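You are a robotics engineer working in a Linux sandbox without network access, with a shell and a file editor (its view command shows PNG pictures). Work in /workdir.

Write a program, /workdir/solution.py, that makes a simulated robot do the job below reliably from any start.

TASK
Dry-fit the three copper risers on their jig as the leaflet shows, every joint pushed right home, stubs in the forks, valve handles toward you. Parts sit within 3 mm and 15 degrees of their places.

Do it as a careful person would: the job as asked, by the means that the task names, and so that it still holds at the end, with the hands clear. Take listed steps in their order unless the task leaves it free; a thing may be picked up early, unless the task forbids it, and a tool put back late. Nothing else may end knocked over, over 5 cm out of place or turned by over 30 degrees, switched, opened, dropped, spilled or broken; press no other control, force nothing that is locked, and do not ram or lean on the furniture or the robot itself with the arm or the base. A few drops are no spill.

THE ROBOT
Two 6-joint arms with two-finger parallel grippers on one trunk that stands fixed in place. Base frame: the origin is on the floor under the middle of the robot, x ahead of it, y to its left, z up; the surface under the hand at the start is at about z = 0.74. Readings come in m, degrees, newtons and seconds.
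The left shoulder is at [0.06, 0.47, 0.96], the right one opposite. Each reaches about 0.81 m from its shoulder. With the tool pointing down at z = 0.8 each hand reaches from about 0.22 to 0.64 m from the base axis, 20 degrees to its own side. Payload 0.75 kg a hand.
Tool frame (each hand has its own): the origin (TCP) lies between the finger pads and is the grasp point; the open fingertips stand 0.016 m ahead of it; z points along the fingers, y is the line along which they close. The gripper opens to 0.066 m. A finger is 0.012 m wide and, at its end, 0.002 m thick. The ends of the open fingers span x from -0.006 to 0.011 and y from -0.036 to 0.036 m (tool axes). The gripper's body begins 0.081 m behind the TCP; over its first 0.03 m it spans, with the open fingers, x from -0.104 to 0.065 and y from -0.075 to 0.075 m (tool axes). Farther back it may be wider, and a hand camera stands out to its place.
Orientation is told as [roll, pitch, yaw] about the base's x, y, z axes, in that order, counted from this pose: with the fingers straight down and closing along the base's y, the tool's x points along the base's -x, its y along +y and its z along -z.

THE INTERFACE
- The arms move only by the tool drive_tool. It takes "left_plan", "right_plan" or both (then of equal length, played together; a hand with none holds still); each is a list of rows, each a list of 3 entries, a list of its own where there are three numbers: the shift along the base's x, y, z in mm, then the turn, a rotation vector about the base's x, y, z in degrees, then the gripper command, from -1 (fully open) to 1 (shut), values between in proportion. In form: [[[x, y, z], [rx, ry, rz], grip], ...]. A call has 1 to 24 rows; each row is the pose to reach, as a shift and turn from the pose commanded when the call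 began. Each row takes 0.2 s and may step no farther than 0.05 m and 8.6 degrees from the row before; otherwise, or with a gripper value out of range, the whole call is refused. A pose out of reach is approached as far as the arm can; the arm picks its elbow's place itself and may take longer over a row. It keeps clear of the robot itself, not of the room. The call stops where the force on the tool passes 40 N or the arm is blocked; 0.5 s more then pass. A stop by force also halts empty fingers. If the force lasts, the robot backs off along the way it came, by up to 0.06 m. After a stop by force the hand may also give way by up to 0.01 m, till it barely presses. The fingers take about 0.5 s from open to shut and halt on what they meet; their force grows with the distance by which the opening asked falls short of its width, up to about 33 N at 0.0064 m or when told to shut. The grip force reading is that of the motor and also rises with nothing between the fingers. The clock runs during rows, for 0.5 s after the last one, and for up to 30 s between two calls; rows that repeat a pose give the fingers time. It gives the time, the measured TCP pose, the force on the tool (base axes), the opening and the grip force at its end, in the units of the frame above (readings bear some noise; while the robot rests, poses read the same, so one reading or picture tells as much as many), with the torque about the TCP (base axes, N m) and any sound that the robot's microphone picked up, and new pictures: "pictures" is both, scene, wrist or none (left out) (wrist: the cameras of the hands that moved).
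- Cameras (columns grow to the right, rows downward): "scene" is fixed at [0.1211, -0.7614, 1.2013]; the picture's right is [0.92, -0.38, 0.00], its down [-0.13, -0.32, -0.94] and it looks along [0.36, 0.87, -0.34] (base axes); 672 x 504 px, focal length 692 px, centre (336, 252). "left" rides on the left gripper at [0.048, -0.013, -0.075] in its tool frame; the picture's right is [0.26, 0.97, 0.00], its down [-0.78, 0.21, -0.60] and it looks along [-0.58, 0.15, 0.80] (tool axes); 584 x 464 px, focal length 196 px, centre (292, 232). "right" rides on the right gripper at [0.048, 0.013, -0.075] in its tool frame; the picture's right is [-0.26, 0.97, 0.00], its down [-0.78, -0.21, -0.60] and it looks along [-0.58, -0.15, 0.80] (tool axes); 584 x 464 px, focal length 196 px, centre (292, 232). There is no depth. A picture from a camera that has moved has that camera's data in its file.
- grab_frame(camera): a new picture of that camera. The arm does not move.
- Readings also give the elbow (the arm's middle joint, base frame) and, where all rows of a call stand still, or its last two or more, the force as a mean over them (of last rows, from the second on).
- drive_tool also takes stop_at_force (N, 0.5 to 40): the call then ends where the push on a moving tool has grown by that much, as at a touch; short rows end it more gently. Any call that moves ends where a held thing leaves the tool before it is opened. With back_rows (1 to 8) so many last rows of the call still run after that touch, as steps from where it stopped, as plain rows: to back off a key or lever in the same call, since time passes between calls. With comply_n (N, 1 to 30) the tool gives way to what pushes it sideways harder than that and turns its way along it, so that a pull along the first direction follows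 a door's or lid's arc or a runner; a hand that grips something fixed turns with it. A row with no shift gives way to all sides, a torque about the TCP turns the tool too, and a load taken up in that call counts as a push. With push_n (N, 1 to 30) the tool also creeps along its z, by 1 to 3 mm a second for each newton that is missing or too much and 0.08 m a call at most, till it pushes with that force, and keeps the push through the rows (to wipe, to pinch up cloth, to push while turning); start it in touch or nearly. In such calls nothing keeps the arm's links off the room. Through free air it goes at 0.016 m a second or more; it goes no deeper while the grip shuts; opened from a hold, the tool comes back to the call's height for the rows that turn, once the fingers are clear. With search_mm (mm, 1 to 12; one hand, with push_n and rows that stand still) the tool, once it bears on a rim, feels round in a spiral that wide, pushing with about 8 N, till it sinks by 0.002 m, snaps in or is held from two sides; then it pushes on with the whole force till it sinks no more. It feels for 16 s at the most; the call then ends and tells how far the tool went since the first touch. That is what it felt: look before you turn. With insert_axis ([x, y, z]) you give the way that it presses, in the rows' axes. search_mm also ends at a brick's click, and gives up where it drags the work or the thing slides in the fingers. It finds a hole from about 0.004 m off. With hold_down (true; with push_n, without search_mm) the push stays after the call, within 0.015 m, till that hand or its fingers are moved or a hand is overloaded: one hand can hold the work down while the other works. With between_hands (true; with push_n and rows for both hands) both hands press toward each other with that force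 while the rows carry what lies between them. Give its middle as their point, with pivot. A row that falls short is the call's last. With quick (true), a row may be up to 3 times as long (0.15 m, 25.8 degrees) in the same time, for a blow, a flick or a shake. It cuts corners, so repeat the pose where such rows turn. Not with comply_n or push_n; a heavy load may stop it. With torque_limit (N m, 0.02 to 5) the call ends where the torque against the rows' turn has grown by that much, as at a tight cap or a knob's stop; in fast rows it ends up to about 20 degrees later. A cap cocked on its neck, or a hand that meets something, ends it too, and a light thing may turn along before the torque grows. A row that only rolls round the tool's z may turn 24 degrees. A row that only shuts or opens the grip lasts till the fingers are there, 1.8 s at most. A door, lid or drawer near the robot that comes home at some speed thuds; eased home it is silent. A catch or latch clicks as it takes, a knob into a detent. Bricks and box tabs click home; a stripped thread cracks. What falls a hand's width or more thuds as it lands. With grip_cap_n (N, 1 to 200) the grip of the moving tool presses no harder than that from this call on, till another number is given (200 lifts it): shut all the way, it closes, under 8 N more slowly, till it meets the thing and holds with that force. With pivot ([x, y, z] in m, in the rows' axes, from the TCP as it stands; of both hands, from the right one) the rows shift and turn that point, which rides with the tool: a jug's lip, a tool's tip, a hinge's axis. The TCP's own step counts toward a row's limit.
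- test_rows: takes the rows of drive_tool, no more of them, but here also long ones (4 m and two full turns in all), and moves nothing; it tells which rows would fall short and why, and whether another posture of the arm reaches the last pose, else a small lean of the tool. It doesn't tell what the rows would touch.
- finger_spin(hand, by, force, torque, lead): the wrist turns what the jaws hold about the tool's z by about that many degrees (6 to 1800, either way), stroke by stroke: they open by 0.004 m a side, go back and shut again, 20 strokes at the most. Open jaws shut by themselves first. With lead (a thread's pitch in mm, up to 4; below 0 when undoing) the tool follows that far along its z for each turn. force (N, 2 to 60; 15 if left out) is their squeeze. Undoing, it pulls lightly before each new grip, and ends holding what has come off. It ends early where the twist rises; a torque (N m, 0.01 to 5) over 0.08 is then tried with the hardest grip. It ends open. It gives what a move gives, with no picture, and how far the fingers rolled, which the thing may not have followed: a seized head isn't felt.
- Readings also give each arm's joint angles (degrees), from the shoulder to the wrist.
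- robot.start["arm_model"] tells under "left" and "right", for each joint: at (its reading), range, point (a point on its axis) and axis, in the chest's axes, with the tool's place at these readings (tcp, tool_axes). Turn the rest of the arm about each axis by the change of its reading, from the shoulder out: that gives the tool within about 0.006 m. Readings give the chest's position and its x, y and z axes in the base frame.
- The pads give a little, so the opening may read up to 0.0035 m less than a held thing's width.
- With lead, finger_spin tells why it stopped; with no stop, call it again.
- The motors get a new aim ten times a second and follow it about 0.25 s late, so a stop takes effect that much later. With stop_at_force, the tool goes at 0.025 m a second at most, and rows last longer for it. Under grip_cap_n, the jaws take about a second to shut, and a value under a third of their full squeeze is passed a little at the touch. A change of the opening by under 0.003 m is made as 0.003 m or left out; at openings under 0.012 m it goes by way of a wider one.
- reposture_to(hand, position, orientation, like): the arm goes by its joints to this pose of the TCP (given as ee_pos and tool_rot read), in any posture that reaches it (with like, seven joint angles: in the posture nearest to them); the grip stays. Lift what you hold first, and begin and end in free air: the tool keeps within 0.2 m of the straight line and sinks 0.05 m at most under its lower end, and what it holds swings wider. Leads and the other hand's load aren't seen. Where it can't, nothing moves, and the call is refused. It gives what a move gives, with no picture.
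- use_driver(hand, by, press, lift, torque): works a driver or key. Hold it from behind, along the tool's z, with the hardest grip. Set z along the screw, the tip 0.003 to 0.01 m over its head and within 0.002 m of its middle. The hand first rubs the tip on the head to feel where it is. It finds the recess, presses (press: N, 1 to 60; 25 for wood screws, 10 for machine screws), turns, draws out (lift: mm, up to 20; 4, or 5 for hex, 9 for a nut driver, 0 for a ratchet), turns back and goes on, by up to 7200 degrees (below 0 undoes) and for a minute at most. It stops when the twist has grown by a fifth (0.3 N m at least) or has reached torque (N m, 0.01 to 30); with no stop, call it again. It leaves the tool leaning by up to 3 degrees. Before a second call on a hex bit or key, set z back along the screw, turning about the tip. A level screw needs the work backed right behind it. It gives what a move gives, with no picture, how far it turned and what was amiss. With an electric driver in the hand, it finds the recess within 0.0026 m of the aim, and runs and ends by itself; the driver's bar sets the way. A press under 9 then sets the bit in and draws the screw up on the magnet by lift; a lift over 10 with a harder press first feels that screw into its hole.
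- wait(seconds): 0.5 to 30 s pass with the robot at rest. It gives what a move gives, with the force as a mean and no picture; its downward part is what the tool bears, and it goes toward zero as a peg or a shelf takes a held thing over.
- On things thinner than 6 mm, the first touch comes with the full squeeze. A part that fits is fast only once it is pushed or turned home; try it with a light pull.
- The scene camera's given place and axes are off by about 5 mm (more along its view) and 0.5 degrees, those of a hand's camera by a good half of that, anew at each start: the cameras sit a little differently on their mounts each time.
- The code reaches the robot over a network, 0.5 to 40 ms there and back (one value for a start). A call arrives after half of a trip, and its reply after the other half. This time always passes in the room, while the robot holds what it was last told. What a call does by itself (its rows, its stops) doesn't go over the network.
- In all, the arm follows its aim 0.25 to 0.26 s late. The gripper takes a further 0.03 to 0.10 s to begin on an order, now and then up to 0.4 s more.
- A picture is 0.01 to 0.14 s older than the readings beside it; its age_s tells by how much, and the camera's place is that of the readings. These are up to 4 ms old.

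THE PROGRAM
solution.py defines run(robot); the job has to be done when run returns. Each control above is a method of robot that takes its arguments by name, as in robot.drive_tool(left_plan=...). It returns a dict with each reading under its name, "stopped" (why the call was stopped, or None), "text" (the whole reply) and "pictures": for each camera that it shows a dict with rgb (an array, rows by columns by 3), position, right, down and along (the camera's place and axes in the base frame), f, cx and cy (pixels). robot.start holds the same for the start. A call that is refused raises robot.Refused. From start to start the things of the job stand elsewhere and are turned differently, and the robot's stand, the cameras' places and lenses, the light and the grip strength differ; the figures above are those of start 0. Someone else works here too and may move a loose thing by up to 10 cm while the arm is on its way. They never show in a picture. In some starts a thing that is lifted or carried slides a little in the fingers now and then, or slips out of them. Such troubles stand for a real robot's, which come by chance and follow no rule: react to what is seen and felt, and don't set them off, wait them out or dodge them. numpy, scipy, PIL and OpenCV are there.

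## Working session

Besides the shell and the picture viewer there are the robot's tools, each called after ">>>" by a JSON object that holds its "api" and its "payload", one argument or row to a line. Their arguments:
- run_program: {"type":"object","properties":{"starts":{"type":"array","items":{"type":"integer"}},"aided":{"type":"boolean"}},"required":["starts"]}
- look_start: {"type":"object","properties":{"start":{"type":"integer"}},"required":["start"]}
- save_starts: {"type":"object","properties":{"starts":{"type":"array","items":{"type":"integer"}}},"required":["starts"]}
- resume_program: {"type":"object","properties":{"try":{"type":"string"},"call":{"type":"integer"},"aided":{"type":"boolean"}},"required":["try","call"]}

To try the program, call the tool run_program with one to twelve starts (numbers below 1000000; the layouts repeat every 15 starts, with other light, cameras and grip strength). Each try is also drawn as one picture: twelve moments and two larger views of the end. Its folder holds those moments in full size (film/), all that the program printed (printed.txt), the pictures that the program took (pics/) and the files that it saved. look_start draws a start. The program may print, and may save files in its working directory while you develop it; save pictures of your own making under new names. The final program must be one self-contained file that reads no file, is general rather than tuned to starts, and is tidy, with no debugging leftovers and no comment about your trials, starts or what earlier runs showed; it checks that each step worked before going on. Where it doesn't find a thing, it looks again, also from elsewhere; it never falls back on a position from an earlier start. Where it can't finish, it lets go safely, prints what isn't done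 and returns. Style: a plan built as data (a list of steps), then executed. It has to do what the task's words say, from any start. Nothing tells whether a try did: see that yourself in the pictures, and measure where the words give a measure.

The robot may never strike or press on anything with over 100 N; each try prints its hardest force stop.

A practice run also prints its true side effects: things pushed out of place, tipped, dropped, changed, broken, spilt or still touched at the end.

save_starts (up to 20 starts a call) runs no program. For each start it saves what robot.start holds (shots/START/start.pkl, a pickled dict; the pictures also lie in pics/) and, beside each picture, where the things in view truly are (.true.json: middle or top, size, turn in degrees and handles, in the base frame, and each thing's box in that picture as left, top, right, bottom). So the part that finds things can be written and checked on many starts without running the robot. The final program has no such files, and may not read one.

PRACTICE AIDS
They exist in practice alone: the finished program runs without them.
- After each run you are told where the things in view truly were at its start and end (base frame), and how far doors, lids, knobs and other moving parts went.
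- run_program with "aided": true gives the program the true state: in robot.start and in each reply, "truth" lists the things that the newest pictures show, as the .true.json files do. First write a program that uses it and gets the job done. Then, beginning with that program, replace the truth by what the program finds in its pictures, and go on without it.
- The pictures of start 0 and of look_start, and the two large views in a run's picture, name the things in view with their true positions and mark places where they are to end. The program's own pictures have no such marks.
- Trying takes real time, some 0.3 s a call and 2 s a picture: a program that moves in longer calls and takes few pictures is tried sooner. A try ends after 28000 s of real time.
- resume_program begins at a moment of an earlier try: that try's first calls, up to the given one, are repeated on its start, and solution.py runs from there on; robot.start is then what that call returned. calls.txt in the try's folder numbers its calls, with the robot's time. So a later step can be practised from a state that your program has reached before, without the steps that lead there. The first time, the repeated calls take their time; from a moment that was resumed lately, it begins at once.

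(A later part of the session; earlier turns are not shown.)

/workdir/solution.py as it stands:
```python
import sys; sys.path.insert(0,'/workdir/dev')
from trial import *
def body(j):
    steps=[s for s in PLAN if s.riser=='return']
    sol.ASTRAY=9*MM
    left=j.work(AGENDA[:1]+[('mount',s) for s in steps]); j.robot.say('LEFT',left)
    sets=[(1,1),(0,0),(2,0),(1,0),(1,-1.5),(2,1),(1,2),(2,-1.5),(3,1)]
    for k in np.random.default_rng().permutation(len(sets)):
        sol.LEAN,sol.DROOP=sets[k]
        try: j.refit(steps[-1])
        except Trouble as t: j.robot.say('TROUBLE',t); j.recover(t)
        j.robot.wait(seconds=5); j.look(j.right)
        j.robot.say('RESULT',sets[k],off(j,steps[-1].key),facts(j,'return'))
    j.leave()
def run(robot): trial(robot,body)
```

```bash
cd /workdir; for r in 2 3 5 8 10 13; do echo == $r; grep "RESULT\|== mount\|TROUBLE\|RECOVER" runs/041_start$r/exp.txt | cut -c1-200; done
```

```text
== 2
[113 294s] == mount return medium tube -> [] clock 281 cpu 57 mem 429
[165 403s] == mount return elbow -> [] clock 386 cpu 62 mem 429
[205 511s] == mount return long tube -> [] clock 473 cpu 68 mem 429
[244 614s] == mount return cap -> [] clock 557 cpu 76 mem 429
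[277 691s] RESULT (1, 1) cap[0.4 1.4 -3.0|0 1 2] medi(595,20,797 t0 y29) elbo(585,21,837 t88 y89) cap(490,21,842 t93 y89) long(531,21,844 t87 y77)
[302 751s] RESULT (0, 0) cap[-0.1 0.9 -2.2|-0 -3 -1] medi(595,20,797 t0 y29) elbo(585,20,837 t89 y90) cap(490,21,843 t93 y89) long(531,20,844 t87 y79)
[329 834s] RESULT (2, -1.5) cap[1.2 1.3 -2.3|-0 -4 1] medi(595,20,797 t1 y30) elbo(586,20,837 t89 y89) cap(491,21,842 t93 y89) long(532,21,844 t87 y50)
[357 924s] RESULT (2, 0) cap[0.6 -0.8 -3.3|0 -3 2] medi(595,20,797 t1 y30) elbo(586,21,837 t89 y91) cap(491,19,842 t93 y91) long(532,20,844 t87 y54)
[380 998s] RESULT (3, 1) cap[1.3 -1.2 -0.4|0 -1 -0] medi(596,20,797 t1 y30) elbo(587,20,836 t90 y91) cap(492,19,844 t91 y90) long(533,20,845 t89 y49)
[403 1066s] RESULT (1, 2) cap[-0.3 0.5 -0.1|-0 -3 -1] medi(595,20,797 t1 y29) elbo(586,20,836 t89 y90) cap(491,20,843 t92 y89) long(532,20,845 t88 y-1)
[427 1137s] RESULT (2, 1) cap[1.2 0.3 -0.2|-0 -7 3] medi(595,20,797 t1 y30) elbo(586,20,836 t90 y90) cap(492,20,844 t91 y90) long(533,20,845 t89 y-13)
[453 1215s] RESULT (1, 0) cap[-0.6 -1.7 -2.0|-0 -1 0] medi(595,20,797 t1 y30) elbo(585,21,837 t89 y91) cap(490,19,843 t92 y91) long(532,20,844 t87 y41)
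[479 1285s] RESULT (1, -1.5) cap[-0.6 2.0 -2.9|0 -3 1] medi(595,20,797 t1 y29) elbo(584,19,838 t87 y89) cap(489,21,841 t94 y89) long(530,20,844 t86 y59)
[479 1285s] RECOVER None None
== 3
[102 230s] == mount return medium tube -> [] clock 221 cpu 24 mem 487
[148 333s] == mount return elbow -> [] clock 314 cpu 30 mem 487
[215 480s] == mount return long tube -> [] clock 436 cpu 42 mem 487
[218 500s] RECOVER the right arm finds no clear way ['work', 'mount', 'fetch', 'take', 'approach', 'go']
[251 594s] == mount return cap -> [] clock 520 cpu 56 mem 487
[276 652s] RESULT (1, 1) cap[-0.9 -0.9 -2.8|-0 -5 -3] medi(545,-130,797 t0 y99) elbo(535,-130,837 t89 y90) cap(439,-130,842 t93 y-3) long(480,-131,844 t87 y0)
[301 706s] RESULT (1, 0) cap[0.5 0.4 -3.1|-0 -3 1] medi(545,-130,797 t1 y100) elbo(535,-131,837 t88 y89) cap(439,-129,842 t93 y-44) long(481,-130,844 t87 y-3)
[355 866s] RESULT (1, -1.5) cap[0.0 0.0 0.0|0 0 0] medi(545,-130,797 t1 y100) elbo(536,-131,837 t90 y90) cap(435,-127,840 t94 y-23) long(476,-129,844 t86 y0)
[387 978s] RESULT (2, 1) cap[-0.5 -0.3 -2.8|0 -4 3] medi(545,-130,797 t0 y99) elbo(535,-130,837 t89 y90) cap(438,-130,842 t93 y-57) long(481,-130,844 t87 y-3)
[413 1071s] RESULT (2, 0) cap[0.1 -1.3 -2.6|0 -4 -1] medi(545,-130,797 t0 y99) elbo(535,-130,837 t89 y90) cap(441,-131,842 t93 y-59) long(482,-130,844 t87 y-55)
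[439 1158s] RESULT (2, -1.5) cap[0.1 0.3 -3.4|0 -4 -2] medi(545,-130,797 t1 y100) elbo(536,-130,837 t89 y90) cap(440,-129,842 t93 y69) long(482,-130,844 t87 y-67)
[467 1241s] RESULT (1, 2) cap[0.3 -1.0 -2.9|-0 1 2] medi(545,-130,797 t0 y99) elbo(535,-130,837 t89 y90) cap(441,-131,842 t93 y-51) long(482,-130,844 t87 y-79)
[493 1328s] RESULT (3, 1) cap[2.4 1.2 -1.9|0 -7 -1] medi(546,-130,797 t1 y98) elbo(537,-130,836 t90 y89) cap(442,-128,844 t91 y37) long(483,-129,845 t89 y-77)
[545 1477s] RESULT (0, 0) cap[0.1 -0.9 -2.3|0 -0 -4] medi(545,-129,797 t1 y100) elbo(536,-129,837 t89 y91) cap(440,-130,842 t93 y-72) long(481,-130,844 t87 y3)
[545 1477s] RECOVER None None
== 5
[115 281s] == mount return medium tube -> [] clock 264 cpu 33 mem 517
[171 405s] == mount return elbow -> [] clock 378 cpu 38 mem 517
[219 513s] == mount return long tube -> [] clock 465 cpu 45 mem 517
[267 630s] == mount return cap -> [] clock 551 cpu 52 mem 517
[297 694s] RESULT (2, 1) cap[1.7 -0.0 -2.0|0 -3 -0] medi(646,-30,797 t1 y-55) elbo(636,-29,836 t90 y90) cap(542,-29,843 t92 y99) long(583,-29,845 t88 y87)
[326 765s] RESULT (2, -1.5) cap[0.9 0.2 -2.8|0 -6 0] medi(645,-30,797 t1 y-56) elbo(636,-30,837 t89 y90) cap(541,-30,843 t93 y102) long(583,-30,844 t87 y85)
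[352 840s] RESULT (1, 1) cap[-0.2 1.9 -3.6|-0 -4 -1] medi(645,-31,797 t1 y-57) elbo(635,-31,837 t88 y89) cap(539,-28,842 t93 y101) long(581,-30,844 t87 y83)
[443 1095s] RESULT (2, 0) cap[0.6 -1.0 -0.8|0 0 3] medi(646,-30,797 t1 y-56) elbo(636,-30,837 t89 y90) cap(541,-30,843 t92 y-179) long(583,-30,845 t88 y86)
[468 1178s] RESULT (1, -1.5) cap[-0.2 0.2 -2.1|0 -6 -1] medi(645,-30,797 t0 y-57) elbo(635,-30,837 t88 y89) cap(540,-29,842 t93 y-107) long(582,-29,844 t87 y84)
[492 1246s] RESULT (3, 1) cap[1.5 0.8 -0.8|-0 -0 0] medi(646,-30,797 t1 y-57) elbo(637,-30,836 t91 y90) cap(543,-30,844 t91 y-96) long(584,-30,845 t89 y88)
[530 1352s] RESULT (0, 0) cap[0.1 -0.5 -2.7|-0 -3 -3] medi(645,-30,797 t0 y-56) elbo(635,-31,837 t89 y90) cap(540,-31,843 t92 y-102) long(582,-31,845 t88 y86)
[559 1433s] RESULT (1, 2) cap[1.3 -0.5 -0.9|0 0 -1] medi(645,-30,797 t1 y-57) elbo(636,-29,837 t89 y90) cap(541,-30,843 t92 y-102) long(582,-30,845 t88 y87)
[583 1492s] RESULT (1, 0) cap[-0.2 -0.1 -1.9|0 -3 -1] medi(645,-30,797 t1 y-57) elbo(635,-29,837 t89 y90) cap(541,-30,842 t93 y-101) long(582,-30,844 t87 y86)
[583 1492s] RECOVER None None
== 8
[100 234s] == mount return medium tube -> [] clock 220 cpu 25 mem 537
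[137 317s] == mount return elbow -> [] clock 289 cpu 30 mem 537
[187 421s] == mount return long tube -> [] clock 384 cpu 36 mem 537
[222 522s] == mount return cap -> [] clock 452 cpu 43 mem 537
[251 606s] RESULT (2, 1) cap[0.1 0.1 -2.9|-0 -3 -0] medi(545,-80,797 t0 y121) elbo(535,-80,837 t88 y90) cap(440,-80,842 t93 y117) long(481,-80,844 t87 y45)
[279 672s] RESULT (2, 0) cap[0.3 -0.7 -2.4|0 -1 0] medi(545,-80,797 t1 y121) elbo(536,-79,837 t89 y91) cap(441,-81,843 t92 y96) long(482,-80,845 t88 y-60)
[303 720s] RESULT (1, -1.5) cap[-1.2 -0.2 -3.2|0 -7 0] medi(545,-80,797 t0 y121) elbo(535,-80,837 t88 y90) cap(439,-81,841 t94 y99) long(481,-81,844 t86 y-35)
[330 787s] RESULT (1, 2) cap[-0.8 -0.6 -1.8|0 -3 3] medi(545,-79,797 t1 y122) elbo(535,-79,837 t89 y91) cap(439,-81,843 t92 y98) long(480,-80,844 t88 y-56)
[357 880s] RESULT (1, 0) cap[-0.1 -0.5 -2.7|-0 -1 1] medi(545,-80,797 t0 y121) elbo(535,-80,838 t88 y90) cap(440,-80,842 t94 y98) long(481,-80,844 t86 y-65)
[387 977s] RESULT (0, 0) cap[-0.4 -0.8 -3.4|0 -2 0] medi(545,-80,797 t0 y122) elbo(535,-81,837 t89 y91) cap(439,-81,842 t93 y95) long(480,-81,844 t87 y-80)
[411 1052s] RESULT (2, -1.5) cap[-0.2 0.1 -1.9|-0 -1 2] medi(545,-80,797 t0 y120) elbo(535,-80,837 t88 y90) cap(440,-81,842 t93 y103) long(481,-80,844 t87 y-69)
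[440 1134s] RESULT (3, 1) cap[1.7 0.0 -0.4|-0 -1 1] medi(546,-80,797 t2 y122) elbo(537,-79,836 t90 y90) cap(443,-80,844 t91 y95) long(484,-80,845 t89 y-83)
[467 1212s] RESULT (1, 1) cap[-1.2 -0.5 -2.5|-0 1 -2] medi(545,-80,797 t0 y121) elbo(535,-81,837 t89 y90) cap(439,-81,842 t93 y96) long(481,-81,844 t87 y-80)
[467 1212s] RECOVER None None
== 10
[99 236s] == mount return medium tube -> [] clock 229 cpu 29 mem 488
[141 323s] == mount return elbow -> [] clock 309 cpu 35 mem 488
[181 418s] == mount return long tube -> [] clock 397 cpu 42 mem 488
[187 435s] RECOVER a cap is not where it was ['work', 'mount', 'fetch', 'take']
[234 577s] == mount return cap -> [] clock 521 cpu 53 mem 488
[293 699s] RESULT (2, -1.5) cap[-0.1 0.9 0.2|0 -0 0] medi(545,-80,797 t0 y75) elbo(535,-80,837 t89 y90) cap(441,-80,843 t92 y90) long(482,-80,844 t88 y81)
[320 758s] RESULT (1, -1.5) cap[0.1 0.9 -3.5|0 -5 4] medi(545,-80,797 t0 y75) elbo(535,-80,837 t88 y89) cap(440,-79,842 t93 y89) long(482,-80,844 t87 y75)
[347 836s] RESULT (2, 0) cap[0.5 0.7 -3.1|0 -1 3] medi(545,-80,797 t0 y75) elbo(535,-80,837 t89 y90) cap(441,-79,842 t93 y90) long(482,-80,844 t87 y82)
[372 920s] RESULT (1, 2) cap[0.2 -0.6 -2.4|-0 -2 2] medi(545,-80,797 t0 y76) elbo(535,-80,837 t89 y90) cap(441,-81,843 t92 y90) long(482,-80,845 t88 y82)
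[398 1000s] RESULT (3, 1) cap[1.6 0.3 -1.6|0 -4 2] medi(546,-80,797 t1 y75) elbo(537,-80,836 t90 y90) cap(442,-80,844 t91 y90) long(483,-80,845 t89 y84)
[424 1073s] RESULT (1, 0) cap[0.1 -1.0 -2.5|0 -2 -3] medi(545,-80,797 t0 y76) elbo(535,-80,837 t88 y90) cap(440,-81,842 t93 y90) long(482,-80,844 t87 y80)
[449 1145s] RESULT (1, 1) cap[0.3 0.2 -1.1|0 3 2] medi(545,-80,797 t0 y76) elbo(535,-79,837 t89 y90) cap(441,-79,843 t92 y90) long(482,-79,845 t88 y82)
[474 1217s] RESULT (2, 1) cap[1.5 0.3 -1.9|0 -2 -0] medi(546,-80,797 t1 y75) elbo(536,-80,836 t90 y90) cap(442,-80,843 t92 y90) long(483,-80,845 t88 y84)
[500 1282s] RESULT (0, 0) cap[0.1 -1.1 -3.3|-0 -5 1] medi(545,-80,797 t0 y75) elbo(535,-80,837 t88 y90) cap(440,-81,842 t94 y90) long(481,-81,844 t86 y77)
[500 1282s] RECOVER None None
== 13
[113 273s] == mount return medium tube -> [] clock 255 cpu 36 mem 486
[165 386s] == mount return elbow -> [] clock 362 cpu 41 mem 486
[202 471s] == mount return long tube -> [] clock 437 cpu 47 mem 486
[258 654s] == mount return cap -> ['review'] clock 561 cpu 53 mem 486
[407 1032s] RESULT (3, 1) cap[2.9 0.2 -0.1|0 -1 -4] medi(596,-80,797 t1 y53) elbo(586,-80,836 t90 y90) cap(492,-79,843 t92 y-91) long(533,-79,845 t88 y84)
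[436 1100s] RESULT (1, 1) cap[1.5 -0.0 -2.0|0 -3 -0] medi(596,-80,797 t1 y53) elbo(586,-79,837 t89 y90) cap(491,-80,843 t92 y-91) long(533,-79,845 t88 y82)
[464 1181s] RESULT (0, 0) cap[-1.7 -0.4 -2.1|-0 0 -2] medi(595,-80,797 t0 y52) elbo(585,-80,837 t88 y90) cap(488,-80,841 t94 y-93) long(529,-80,844 t87 y77)
[490 1254s] RESULT (2, 1) cap[0.5 -0.9 -2.3|-0 -2 1] medi(595,-80,797 t1 y53) elbo(586,-80,836 t90 y90) cap(491,-80,843 t92 y-92) long(533,-80,845 t88 y84)
[522 1339s] RESULT (2, -1.5) cap[0.6 -0.8 -4.1|-0 -8 1] medi(595,-80,797 t0 y53) elbo(585,-80,837 t89 y90) cap(491,-80,842 t93 y-92) long(532,-80,844 t87 y80)
[570 1442s] RESULT (1, -1.5) cap[0.2 -0.9 -2.8|-0 -5 2] medi(595,-80,797 t0 y54) elbo(585,-80,837 t88 y90) cap(490,-80,842 t93 y-92) long(532,-80,844 t87 y78)
[599 1512s] RESULT (1, 0) cap[0.3 -0.1 -3.7|-0 -4 0] medi(595,-80,797 t1 y54) elbo(585,-80,837 t88 y90) cap(491,-80,842 t93 y-92) long(532,-80,844 t87 y75)
[626 1571s] RESULT (2, 0) cap[0.7 -1.1 -2.8|-0 -5 2] medi(595,-80,797 t0 y54) elbo(586,-80,837 t89 y91) cap(491,-81,843 t92 y-91) long(532,-80,845 t88 y81)
[655 1631s] RESULT (1, 2) cap[0.9 -0.4 -3.4|0 -2 1] medi(595,-80,797 t1 y53) elbo(586,-80,837 t89 y89) cap(491,-78,843 t92 y-92) long(532,-79,845 t88 y81)
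[655 1631s] RECOVER None None
```

```bash
cd /workdir && sed -n '/mount return cap/,/RESULT (1, -1.5)/p' runs/041_start10/exp.txt | sed 's/bias.*slip//; s/ medi(.*//' | cut -c1-170 | head -70; echo;  sed -n '/mount return long/,/RESULT (3, 1)/p' runs/041_start13/exp.txt | grep -v hover | sed 's/bias.*slip//; s/ medi([^)]*)//' | cut -c1-230 | head -150
```

```text
[234 577s] == mount return cap -> [] clock 521 cpu 53 mem 488
[234 577s] LEFT []
[241 602s]   watch d153 axis89 own56
[243 604s]   meas [-4.2 -0.2  2.6] tilt 11 0.49 0.70  [-0.5 -0.2  0.7] [-1.  6.  2.] long[-0.5 -0.6 -0.3|-0 -0 1]
[248 615s]      hover [20.2  0.7]
[250 617s]   meas [ 1.8 -2.  18.5] tilt 3 0.54 0.71  [-0.5  0.1  0.2] [-1.  6.  2.] long[-2.2 -0.6 -0.2|0 -2 -1]
[252 621s]      hover [17.7  0.5]
[254 623s]   meas [-0.4  0.4 16.7] tilt 0 0.47 0.67  [-0.8 -0.2  0.9] [-1.  6.  1.] long[-3.1 -0.1 -0.1|0 -2 -0]
[254 623s]      hover [16.7  0.5]
[255 625s]      push to 7.7 0.5N -> 14.1 aside 4.5 [-0.3, 4.2, -1.0]
[257 627s]   meas [ 1.7  2.4 15.5] tilt 3 0.41 0.71  [-0.5 -0.1  0.6] [-0.  7.  1.] long[-2.0 0.4 -0.7|-0 -3 -2]
[260 632s]      hover [15.8  0.6]
[262 634s]   meas [-1.5  1.5 14.9] tilt 1 0.44 0.68  [-0.9 -0.2  1.1] [-0.  6.  1.] long[-3.0 0.2 -0.6|-0 -2 -1]
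[263 636s]      hover [19.3  0.1]
[264 638s]      push to 7.7 0.5N -> 7.3 aside 0.6 [3.0, 5.9, -2.8]
[266 640s]   meas [-0.7  1.1 11.9] tilt 2 0.55 0.64  [-0.7 -0.2  1. ] [-0.  7.  0.] long[1.7 -0.1 -0.4|-0 -1 -1]
[268 644s]      hover [19.2  0.3]
[270 646s]   meas [-0.2  0.3 20. ] tilt 1 0.39 0.74  [-0.8 -0.4  0.9] [-0.  6.  0.] long[-2.3 -0.0 -0.5|-0 -1 -1]
[271 648s]      hover [17.1  1. ]
[272 650s]      push to 7.7 0.5N -> 8.0 aside 1.0 [1.4, 3.2, -0.2]
[274 657s]   meas [-1.3  0.3 10.9] tilt 4 0.69 0.66  [-0.4 -0.4  0.7] [-1.  8.  1.] long[1.4 0.5 0.4|-0 -0 -0]
[275 661s]      push to 6.0 2.5N -> 1.8 aside 2.9 [3.1, 5.2, -2.7]
[276 665s]      push to -1.7 2.5N -> -1.1 aside 1.0 [-1.1, 1.1, -1.2]
[277 670s]      push to -4.7 2.5N -> -4.8 aside 1.1 [-3.7, -0.2, 2.9]
[278 674s]      push to -8.3 2.5N -> -6.1 aside 1.4 [-6.6, -1.0, 3.1]
[281 682s]      lay [ 1.7  0.2 -0.1]
[283 683s]   meas None 0.65 0.00  [-0.4 -0.3  0.9] [-1.  8.  1.] long[-0.3 0.6 2.2|-0 1 -0]
[285 685s]   meas [-2.4 -0.4 -0.9] tilt 1 0.63 0.33  [-1.1 -0.3 -0. ] [-1.  7.  1.] long[-0.2 0.6 2.3|0 1 -0]
[286 689s]      lay [1.8 0.7 0.7]
[291 695s]   fault None 0.74 0.55 long[-1.1 0.8 -0.2|0 -2 0] cap[-0.1 0.9 0.2|0 -0 0] rel -1.0
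[291 695s] == refit return cap -> ['review'] clock 616 cpu 67 mem 488
[293 699s] RESULT (2, -1.5) cap[-0.1 0.9 0.2|0 -0 0]
[301 719s]   watch d140 axis76 own81
[303 721s]   meas [-1.2  0.6 -0.9] tilt 5 0.74 0.61  [-0.3 -0.2  3.1] [ 0.  5. -1.] long[-0.1 0.8 -0.4|-0 -1 -1]
[304 726s]      push to -4.3 2.5N -> -5.3 aside 0.5 [-5.0, -2.3, 2.4]
[305 730s]      push to -8.8 2.5N -> -5.5 aside 2.7 [-5.4, -2.1, 3.8]
[308 738s]      lay [0.7 1.3 0.6]
[310 740s]   meas [-0.3 -0.1 -0.3] tilt 3 0.71 0.71  [-0.2  0.1  1.8] [ 0.  7. -1.] long[-0.2 0.1 0.8|0 2 -1]
[313 747s]      lay [1.4 1.  1.4]
[318 754s]   fault None 0.70 0.55 long[0.2 0.2 -0.7|-0 -4 -1] cap[0.1 0.9 -3.5|0 -5 4] rel 0.2
[318 754s] == refit return cap -> ['review'] clock 672 cpu 71 mem 488
[320 758s] RESULT (1, -1.5) cap[0.1 0.9 -3.5|0 -5 4]

[202 471s] == mount return long tube -> [] clock 437 cpu 47 mem 486
[202 472s] take cap@[-266, -123] R c4.6 hold[0, 0, 11] d12 az130/t50/r0 > az7/t40/r-171
[207 485s]   sight True 0.71 [-0.1  1.9 -1. ] [-0. -0.  0.] [ 328.2 -122.9  744.8] cap(330,-123,747 t0 y-115)
[211 494s]   width 0.0165
[214 510s]   watch d123 axis87 own87
[216 512s]   meas [ 3.8 -2.1 29. ] tilt 4 0.56 0.57  [-0.6 -0.2 -0.7] [-2. -2.  2.] long[0.0 -0.3 -0.2|-0 -1 0] elbo(585,-80,836 t91 y90) long(532,-80,845 t89 y83) cap(462,-83,850 t89 y-90)
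[221 522s]   meas [ 0.1  0.2 18.4] tilt 2 0.58 0.53  [-0.8 -0.1 -0.4] [-2. -4.  2.] long[-0.2 -0.3 -0.3|0 -1 0] elbo(585,-80,836 t91 y90) long(532,-80,845 t89 y83) cap(472,-81,846 t92 y-89)
[222 526s]      push to 7.7 0.5N -> 9.0 aside 1.8 [-3.6, -2.2, 2.0]
[224 528s]   meas [-2.8 -0.6 10.6] tilt 0 0.50 0.41  [-0.9  0.1 -0.3] [-4. -4.  3.] long[1.5 0.6 0.7|0 -0 -1] elbo(588,-80,836 t92 y89) cap(481,-79,845 t94 y-89) long(535,-79,846 t90 y87)
[225 534s]      push to 5.7 2.5N -> 8.1 aside 2.0 [-0.8, 3.4, -3.5]
[226 540s]      push to 4.6 2.5N -> 4.0 aside 2.0 [0.2, 4.4, -2.8]
[227 548s]      push to 0.5 2.5N -> 3.6 aside 2.8 [-6.3, -3.9, 3.0]
[228 554s]      push to -0.0 2.5N -> 2.0 aside 4.7 [-1.5, 3.4, -2.6]
[229 561s]      push to -1.6 2.5N -> 2.0 aside 3.5 [-4.2, -1.6, 3.0]
[230 568s]      push to -1.4 2.5N -> 1.5 aside 4.2 [-1.2, 2.9, -2.3]
[231 574s]      push to -2.2 2.5N -> 1.7 aside 3.6 [-8.2, -5.4, 1.6]
[232 579s]      push to -1.8 2.5N -> 0.8 aside 2.7 [-2.1, 1.7, -3.0]
[233 584s]      push to -2.6 2.5N -> 1.6 aside 3.6 [-4.0, -2.0, 1.6]
[236 592s]      lay [-5.2 -1.  -2.4]
[238 594s]   meas [-0.7  0.   4.5] tilt 3 0.37 0.52  [ 0.2  0.6 -2.1] [-4. -3.  3.] long[-1.0 -0.3 0.2|-0 -1 2] elbo(586,-79,838 t89 y91) cap(485,-81,844 t95 y-88) long(532,-80,846 t88 y73)
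[239 599s]      push to 2.0 2.5N -> 1.5 aside 2.6 [0.2, 2.7, -3.2]
[240 603s]      push to -2.0 2.5N -> -0.6 aside 0.6 [-6.5, -1.6, 0.0]
[241 608s]      push to -4.1 2.5N -> -0.9 aside 2.1 [-6.7, -4.8, 2.0]
[242 613s]      push to -4.5 2.5N -> -2.4 aside 2.3 [-1.9, 2.8, -1.8]
[243 619s]      push to -6.0 2.5N -> -2.8 aside 1.2 [-8.0, -4.4, 3.3]
[244 625s]      push to -6.3 2.5N -> -4.7 aside 0.2 [-6.6, -3.0, 2.9]
[245 630s]      push to -8.2 2.5N -> -6.0 aside 0.4 [-5.0, -2.5, 2.5]
[248 638s]      lay [ 1.9 -1.7 -1. ]
[250 640s]   meas [-1.1  0.6 -0.3] tilt 2 0.62 0.42  [-0.2  0.3 -1.9] [-4. -4.  3.] long[1.3 -0.4 0.4|-0 -1 3] elbo(586,-78,837 t90 y91) cap(492,-81,844 t92 y-87) long(533,-80,845 t89 y84)
[253 648s]      lay [ 0.6 -1.4 -1.3]
[258 654s]   fault amiss 0.62 0.30 long[-2.3 -1.4 -1.7|0 -5 2] cap[0.0 0.0 0.0|0 0 0] rel -2.7 elbo(582,-80,839 t86 y91) cap(485,-82,839 t96 y-90) long(528,-81,843 t84 y65)
[258 654s] == mount return cap -> ['review'] clock 561 cpu 53 mem 486
[266 667s]   fault amiss 0.51 0.30 long[0.8 -1.1 -0.9|-0 -0 -2] cap[0.0 0.0 0.0|0 0 0] rel 0.8 elbo(582,-80,839 t86 y91) cap(485,-82,839 t96 y-90) long(528,-81,843 t84 y65)
[274 681s]   fault amiss 0.62 0.38 long[0.2 -1.4 -0.5|-0 -6 1] cap[-2.6 -2.5 -4.8|-0 -4 3] rel 3.1 elbo(582,-80,839 t86 y91) cap(485,-82,839 t96 y-90) long(528,-81,843 t84 y65)
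[274 682s] == review return cap -> ['refit'] clock 606 cpu 55 mem 486
[281 701s]   watch d158 axis98 own53
[283 703s]   meas [4.6 2.8 1.8] tilt 10 0.58 0.34  [ 1.6 -0.3 -5.3] [ 0.  8. -3.] long[-2.0 -1.1 -0.3|-0 -4 2] elbo(583,-79,838 t87 y91) cap(487,-83,841 t95 y-89) long(529,-81,844 t86 y70)
[289 714s]   meas None 0.22 0.31  [-0.2 -0.1 -3.7] [-1.  8. -1.] long[1.8 0.1 -0.1|0 -3 1] elbo(585,-80,835 t90 y91) cap(469,-85,836 t95 y-92) long(515,-82,841 t83 y58)
[291 716s]   meas None 0.22 0.46  [-2.2  0.1 -1.8] [-1.  9. -2.] long[2.7 -0.3 -0.6|0 -4 1] elbo(585,-80,835 t90 y91) cap(469,-85,836 t95 y-92) long(515,-82,841 t83 y58)
[292 729s]   watch d177 axis77 own73
[294 730s]   meas None 0.28 0.54  [-2.4 -0.2 -1.6] [-1.  9. -2.] long[0.2 -0.7 -1.4|0 -4 1] elbo(585,-80,835 t90 y91) cap(469,-85,836 t95 y-92) long(515,-82,842 t83 y60)
[296 732s]   meas None 0.30 0.52  [-2.3  0.1 -1.6] [-2. 10. -1.] long[0.5 -0.6 -1.4|0 -4 2] elbo(585,-80,835 t90 y91) cap(469,-85,836 t95 y-92) long(515,-82,842 t83 y60)
[298 737s]   meas None 0.28 0.51  [-2.1  0.3 -2.2] [-3. 11.  0.] long[-0.0 -0.6 -1.3|0 -4 2] elbo(585,-80,835 t90 y91) cap(469,-85,836 t95 y-92) long(515,-82,842 t83 y61)
[300 739s]   meas None 0.29 0.53  [-2.   0.1 -2.3] [-4. 11.  2.] long[-0.1 -0.7 -1.4|0 -4 2] elbo(585,-80,835 t90 y91) cap(469,-85,836 t95 y-92) long(515,-82,842 t83 y61)
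[302 740s]   meas None 0.30 0.56  [-2.   0.3 -2.1] [-4. 11.  2.] long[-0.3 -0.7 -1.3|0 -4 2] elbo(585,-80,835 t90 y91) cap(469,-85,836 t95 y-92) long(515,-82,842 t83 y61)
[304 742s]   meas None 0.28 0.54  [-2.3  0.6 -1.9] [-6.  9.  4.] long[-0.2 -0.7 -1.3|0 -4 2] elbo(585,-80,835 t90 y91) cap(469,-85,836 t95 y-92) long(515,-82,842 t83 y61)
[306 744s]   meas None 0.29 0.44  [-2.4 -0.1 -2. ] [-5.  9.  2.] long[0.3 -0.7 -1.4|0 -4 2] elbo(585,-80,835 t90 y91) cap(469,-85,836 t95 y-92) long(515,-82,842 t83 y61)
[308 746s]   meas None 0.29 0.52  [-2.2  0.1 -2. ] [-5. 10.  2.] long[2.6 -0.5 -1.3|0 -5 2] elbo(585,-80,835 t90 y91) cap(469,-85,836 t95 y-92) long(515,-82,842 t83 y61)
[310 748s]   meas None 0.29 0.54  [-2.4  0.3 -2. ] [-6.  9.  2.] long[2.8 -0.5 -1.3|0 -5 2] elbo(585,-80,835 t90 y91) cap(469,-85,836 t95 y-92) long(515,-82,842 t83 y61)
[312 750s]   meas None 0.29 0.53  [-2.4  0.5 -2. ] [-6.  8.  2.] long[0.0 -0.8 -1.2|0 -4 2] elbo(585,-80,835 t90 y91) cap(469,-85,836 t95 y-92) long(515,-82,842 t83 y61)
[314 752s]   meas [-2.2 -3.3 22.5] tilt 8 0.31 0.60  [-2.6  0.6 -2. ] [-7.  7.  2.] long[0.2 -0.7 -1.4|0 -4 2] elbo(585,-80,835 t90 y91) cap(469,-85,836 t95 y-92) long(515,-82,842 t83 y61)
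[321 765s]   meas [-3.4 -2.6 15.3] tilt 3 0.40 0.45  [-2.6  0.7 -1.9] [-7.  7.  1.] long[-1.8 -0.0 -0.5|0 -2 2] elbo(585,-80,835 t90 y91) cap(474,-84,839 t94 y-84) long(519,-81,843 t85 y73)
[327 776s]   meas [ 0.4 -1.  17. ] tilt 2 0.53 0.49  [-2.5  0.6 -2. ] [-7.  9.  1.] long[-1.2 0.2 -0.5|0 -2 2] elbo(585,-80,835 t90 y91) cap(473,-83,843 t92 y-84) long(518,-80,844 t88 y86)
[328 781s]      push to 7.7 0.5N -> 7.4 aside 0.8 [2.9, 4.9, -1.8]
[330 783s]   meas [ 0.2 -0.2 11.1] tilt 3 0.59 0.56  [-2.1  0.6 -2.3] [-7. 10.  0.] long[2.8 0.4 -0.1|0 -1 2] elbo(588,-79,836 t92 y87) cap(482,-81,843 t91 y-85) long(528,-80,845 t88 y87)
[331 791s]      push to 4.8 2.5N -> 5.3 aside 1.3 [-10.6, -9.5, 3.0]
[332 799s]      push to 1.8 2.5N -> 1.7 aside 4.7 [-4.0, -1.4, 0.5]
[333 806s]      push to -1.9 2.5N -> -4.7 aside 2.6 [-4.7, -3.0, 1.7]
[334 814s]      push to -8.2 2.5N -> -6.4 aside 5.8 [-2.7, 1.5, -0.1]
[337 825s]      lay [ 0.1 -0.6 -0.2]
[339 826s]   meas [0.1 0.3 0.6] tilt 1 0.59 0.52  [-2.3 -0.1 -2.4] [-7. 10.  0.] long[0.7 0.5 0.0|-0 -0 1] elbo(586,-79,836 t90 y90) long(532,-79,845 t90 y91) cap(491,-80,845 t89 y-87)
[342 834s]      lay [ 0.4 -0.9  0.7]
[347 841s]   fault None 0.58 0.53 long[0.2 0.1 -0.2|0 -1 2] cap[0.6 -1.7 -1.0|0 -5 5] rel -0.3 elbo(585,-79,836 t90 y91) cap(491,-81,844 t91 y-88) long(532,-80,845 t89 y88)
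[347 841s] == refit return cap -> ['review'] clock 705 cpu 73 mem 486
[355 862s]   fault None 0.57 0.57 long[-1.1 0.3 -0.2|0 0 3] cap[-0.2 -1.6 -0.4|0 -1 4] rel -0.9 elbo(585,-79,836 t90 y91) cap(491,-81,844 t91 y-88) long(532,-80,845 t89 y88)
[355 862s] == review return cap -> [] clock 727 cpu 74 mem 486
[355 862s] LEFT []
[363 891s]   watch d130 axis70 own86
[365 892s]   meas [-1.3  0.6 -1.1] tilt 8 0.66 0.50  [-0.4 -0.   2.7] [-1.  5.  3.] long[0.8 -0.1 -0.2|0 1 2] elbo(586,-79,836 t90 y91) long(533,-80,845 t90 y90) cap(492,-81,845 t92 y-88)
[366 901s]      push to -5.4 2.5N -> -5.3 aside 0.8 [-4.3, -0.2, 2.6]
[367 908s]      push to -8.8 2.5N -> -5.9 aside 1.2 [-7.1, -1.5, 4.0]
[370 922s]      lay [ 2.2 -0.6 -1.7]
[372 924s]   meas [-4.2 -0.1 -0.3] tilt 4 0.45 0.55  [-1.6 -0.4  3.6] [-1.  6.  3.] long[1.1 -0.2 -0.0|-0 2 -0] elbo(586,-80,836 t90 y91) cap(492,-81,844 t93 y-90) long(533,-81,845 t89 y86)
[375 931s]   meas [-1.9  0.5 15. ] tilt 3 0.39 0.55  [-1.9 -0.3  4.1] [-2.  6.  2.] long[-2.2 0.7 0.6|-0 4 1] elbo(585,-80,835 t90 y91) long(515,-80,849 t92 y99) cap(474,-81,850 t89 y-89)
[377 939s]      push to 7.7 0.5N -> 6.7 aside 0.8 [-1.6, -1.4, 0.8]
[379 941s]   meas [ 0.3 -0.3  9.5] tilt 1 0.48 0.40  [-2.  -0.5  4.2] [-2.  7.  2.] long[0.6 -0.0 1.0|-0 2 0] elbo(587,-80,836 t91 y90) long(523,-81,849 t94 y102) cap(482,-82,852 t87 y-88)
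[380 946s]      push to 5.3 2.5N -> 3.3 aside 1.0 [-1.1, -0.3, 1.2]
[381 951s]      push to -0.2 2.5N -> -2.8 aside 2.2 [-3.0, -1.5, 1.2]
[382 956s]      push to -6.4 2.5N -> -4.6 aside 2.9 [-2.2, -0.5, 1.6]
[383 962s]      push to -8.2 2.5N -> -4.9 aside 2.8 [-8.1, -3.4, 2.0]
[386 976s]      lay [ 2.8  0.  -1.1]
[388 978s]   meas None 0.64 0.09  [-1.6 -0.6  4.6] [-2.  7.  1.] long[3.1 -0.5 1.0|-0 2 2] elbo(588,-80,836 t92 y91) long(535,-80,846 t91 y94) cap(494,-81,847 t90 y-89)
[390 980s]   meas None 0.63 0.22  [-3.5 -0.3  8.4] [-1.  3. -2.] long[3.1 -0.5 0.9|-0 2 2] elbo(588,-80,836 t92 y91) long(535,-80,847 t91 y93) cap(494,-81,847 t90 y-89)
[393 1007s]   watch d121 axis11 own103
[395 1009s]   meas None 0.61 0.19  [-2.  -1.6  5.4] [-0.  7. -2.] long[1.9 -0.8 0.8|-0 -0 0] elbo(587,-80,836 t92 y91) long(534,-81,846 t91 y94) cap(493,-81,847 t90 y-89)
[397 1011s]   meas [ 0.3 -0.4  0.1] tilt 2 0.70 0.34  [-4.1 -0.3  2.6] [-2.  6.  0.] long[-0.1 -0.3 -0.4|0 -0 -0] elbo(587,-80,836 t92 y91) long(534,-81,846 t91 y94) cap(493,-81,847 t90 y-89)
[400 1020s]      lay [ 0.4  2.4 -1.9]
[405 1026s]   fault None 0.55 0.45 long[1.1 0.5 -0.6|-0 -0 -0] cap[2.9 0.2 -0.1|0 -1 -4] rel -1.7 elbo(586,-80,836 t90 y90) cap(492,-79,843 t92 y-91) long(533,-79,845 t88 y84)
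[405 1027s] == refit return cap -> ['review'] clock 821 cpu 84 mem 486
[407 1032s] RESULT (3, 1) cap[2.9 0.2 -0.1|0 -1 -4] elbo(586,-80,836 t90 y90) cap(492,-79,843 t92 y-91) long(533,-79,845 t88 y84)
```

```bash
cd /workdir && ls && wc -l src/*.py && cat build.py
```

```text
build.py
dev
pics
runs
shots
solution.py
src
start0
tmp
   167 src/a_base.py
   371 src/b_shapes.py
   234 src/c_arms.py
   163 src/d_vision.py
   214 src/e_survey.py
   191 src/f_plan.py
   279 src/g_job.py
   460 src/h_work.py
  2079 total
import glob,sys
s=''.join(open(f).read() for f in sorted(glob.glob('/workdir/src/[a-z]_*.py')))
open('/workdir/dev/sol.py','w').write(s)
if 'final' in sys.argv: open('/workdir/solution.py','w').write(s)
```

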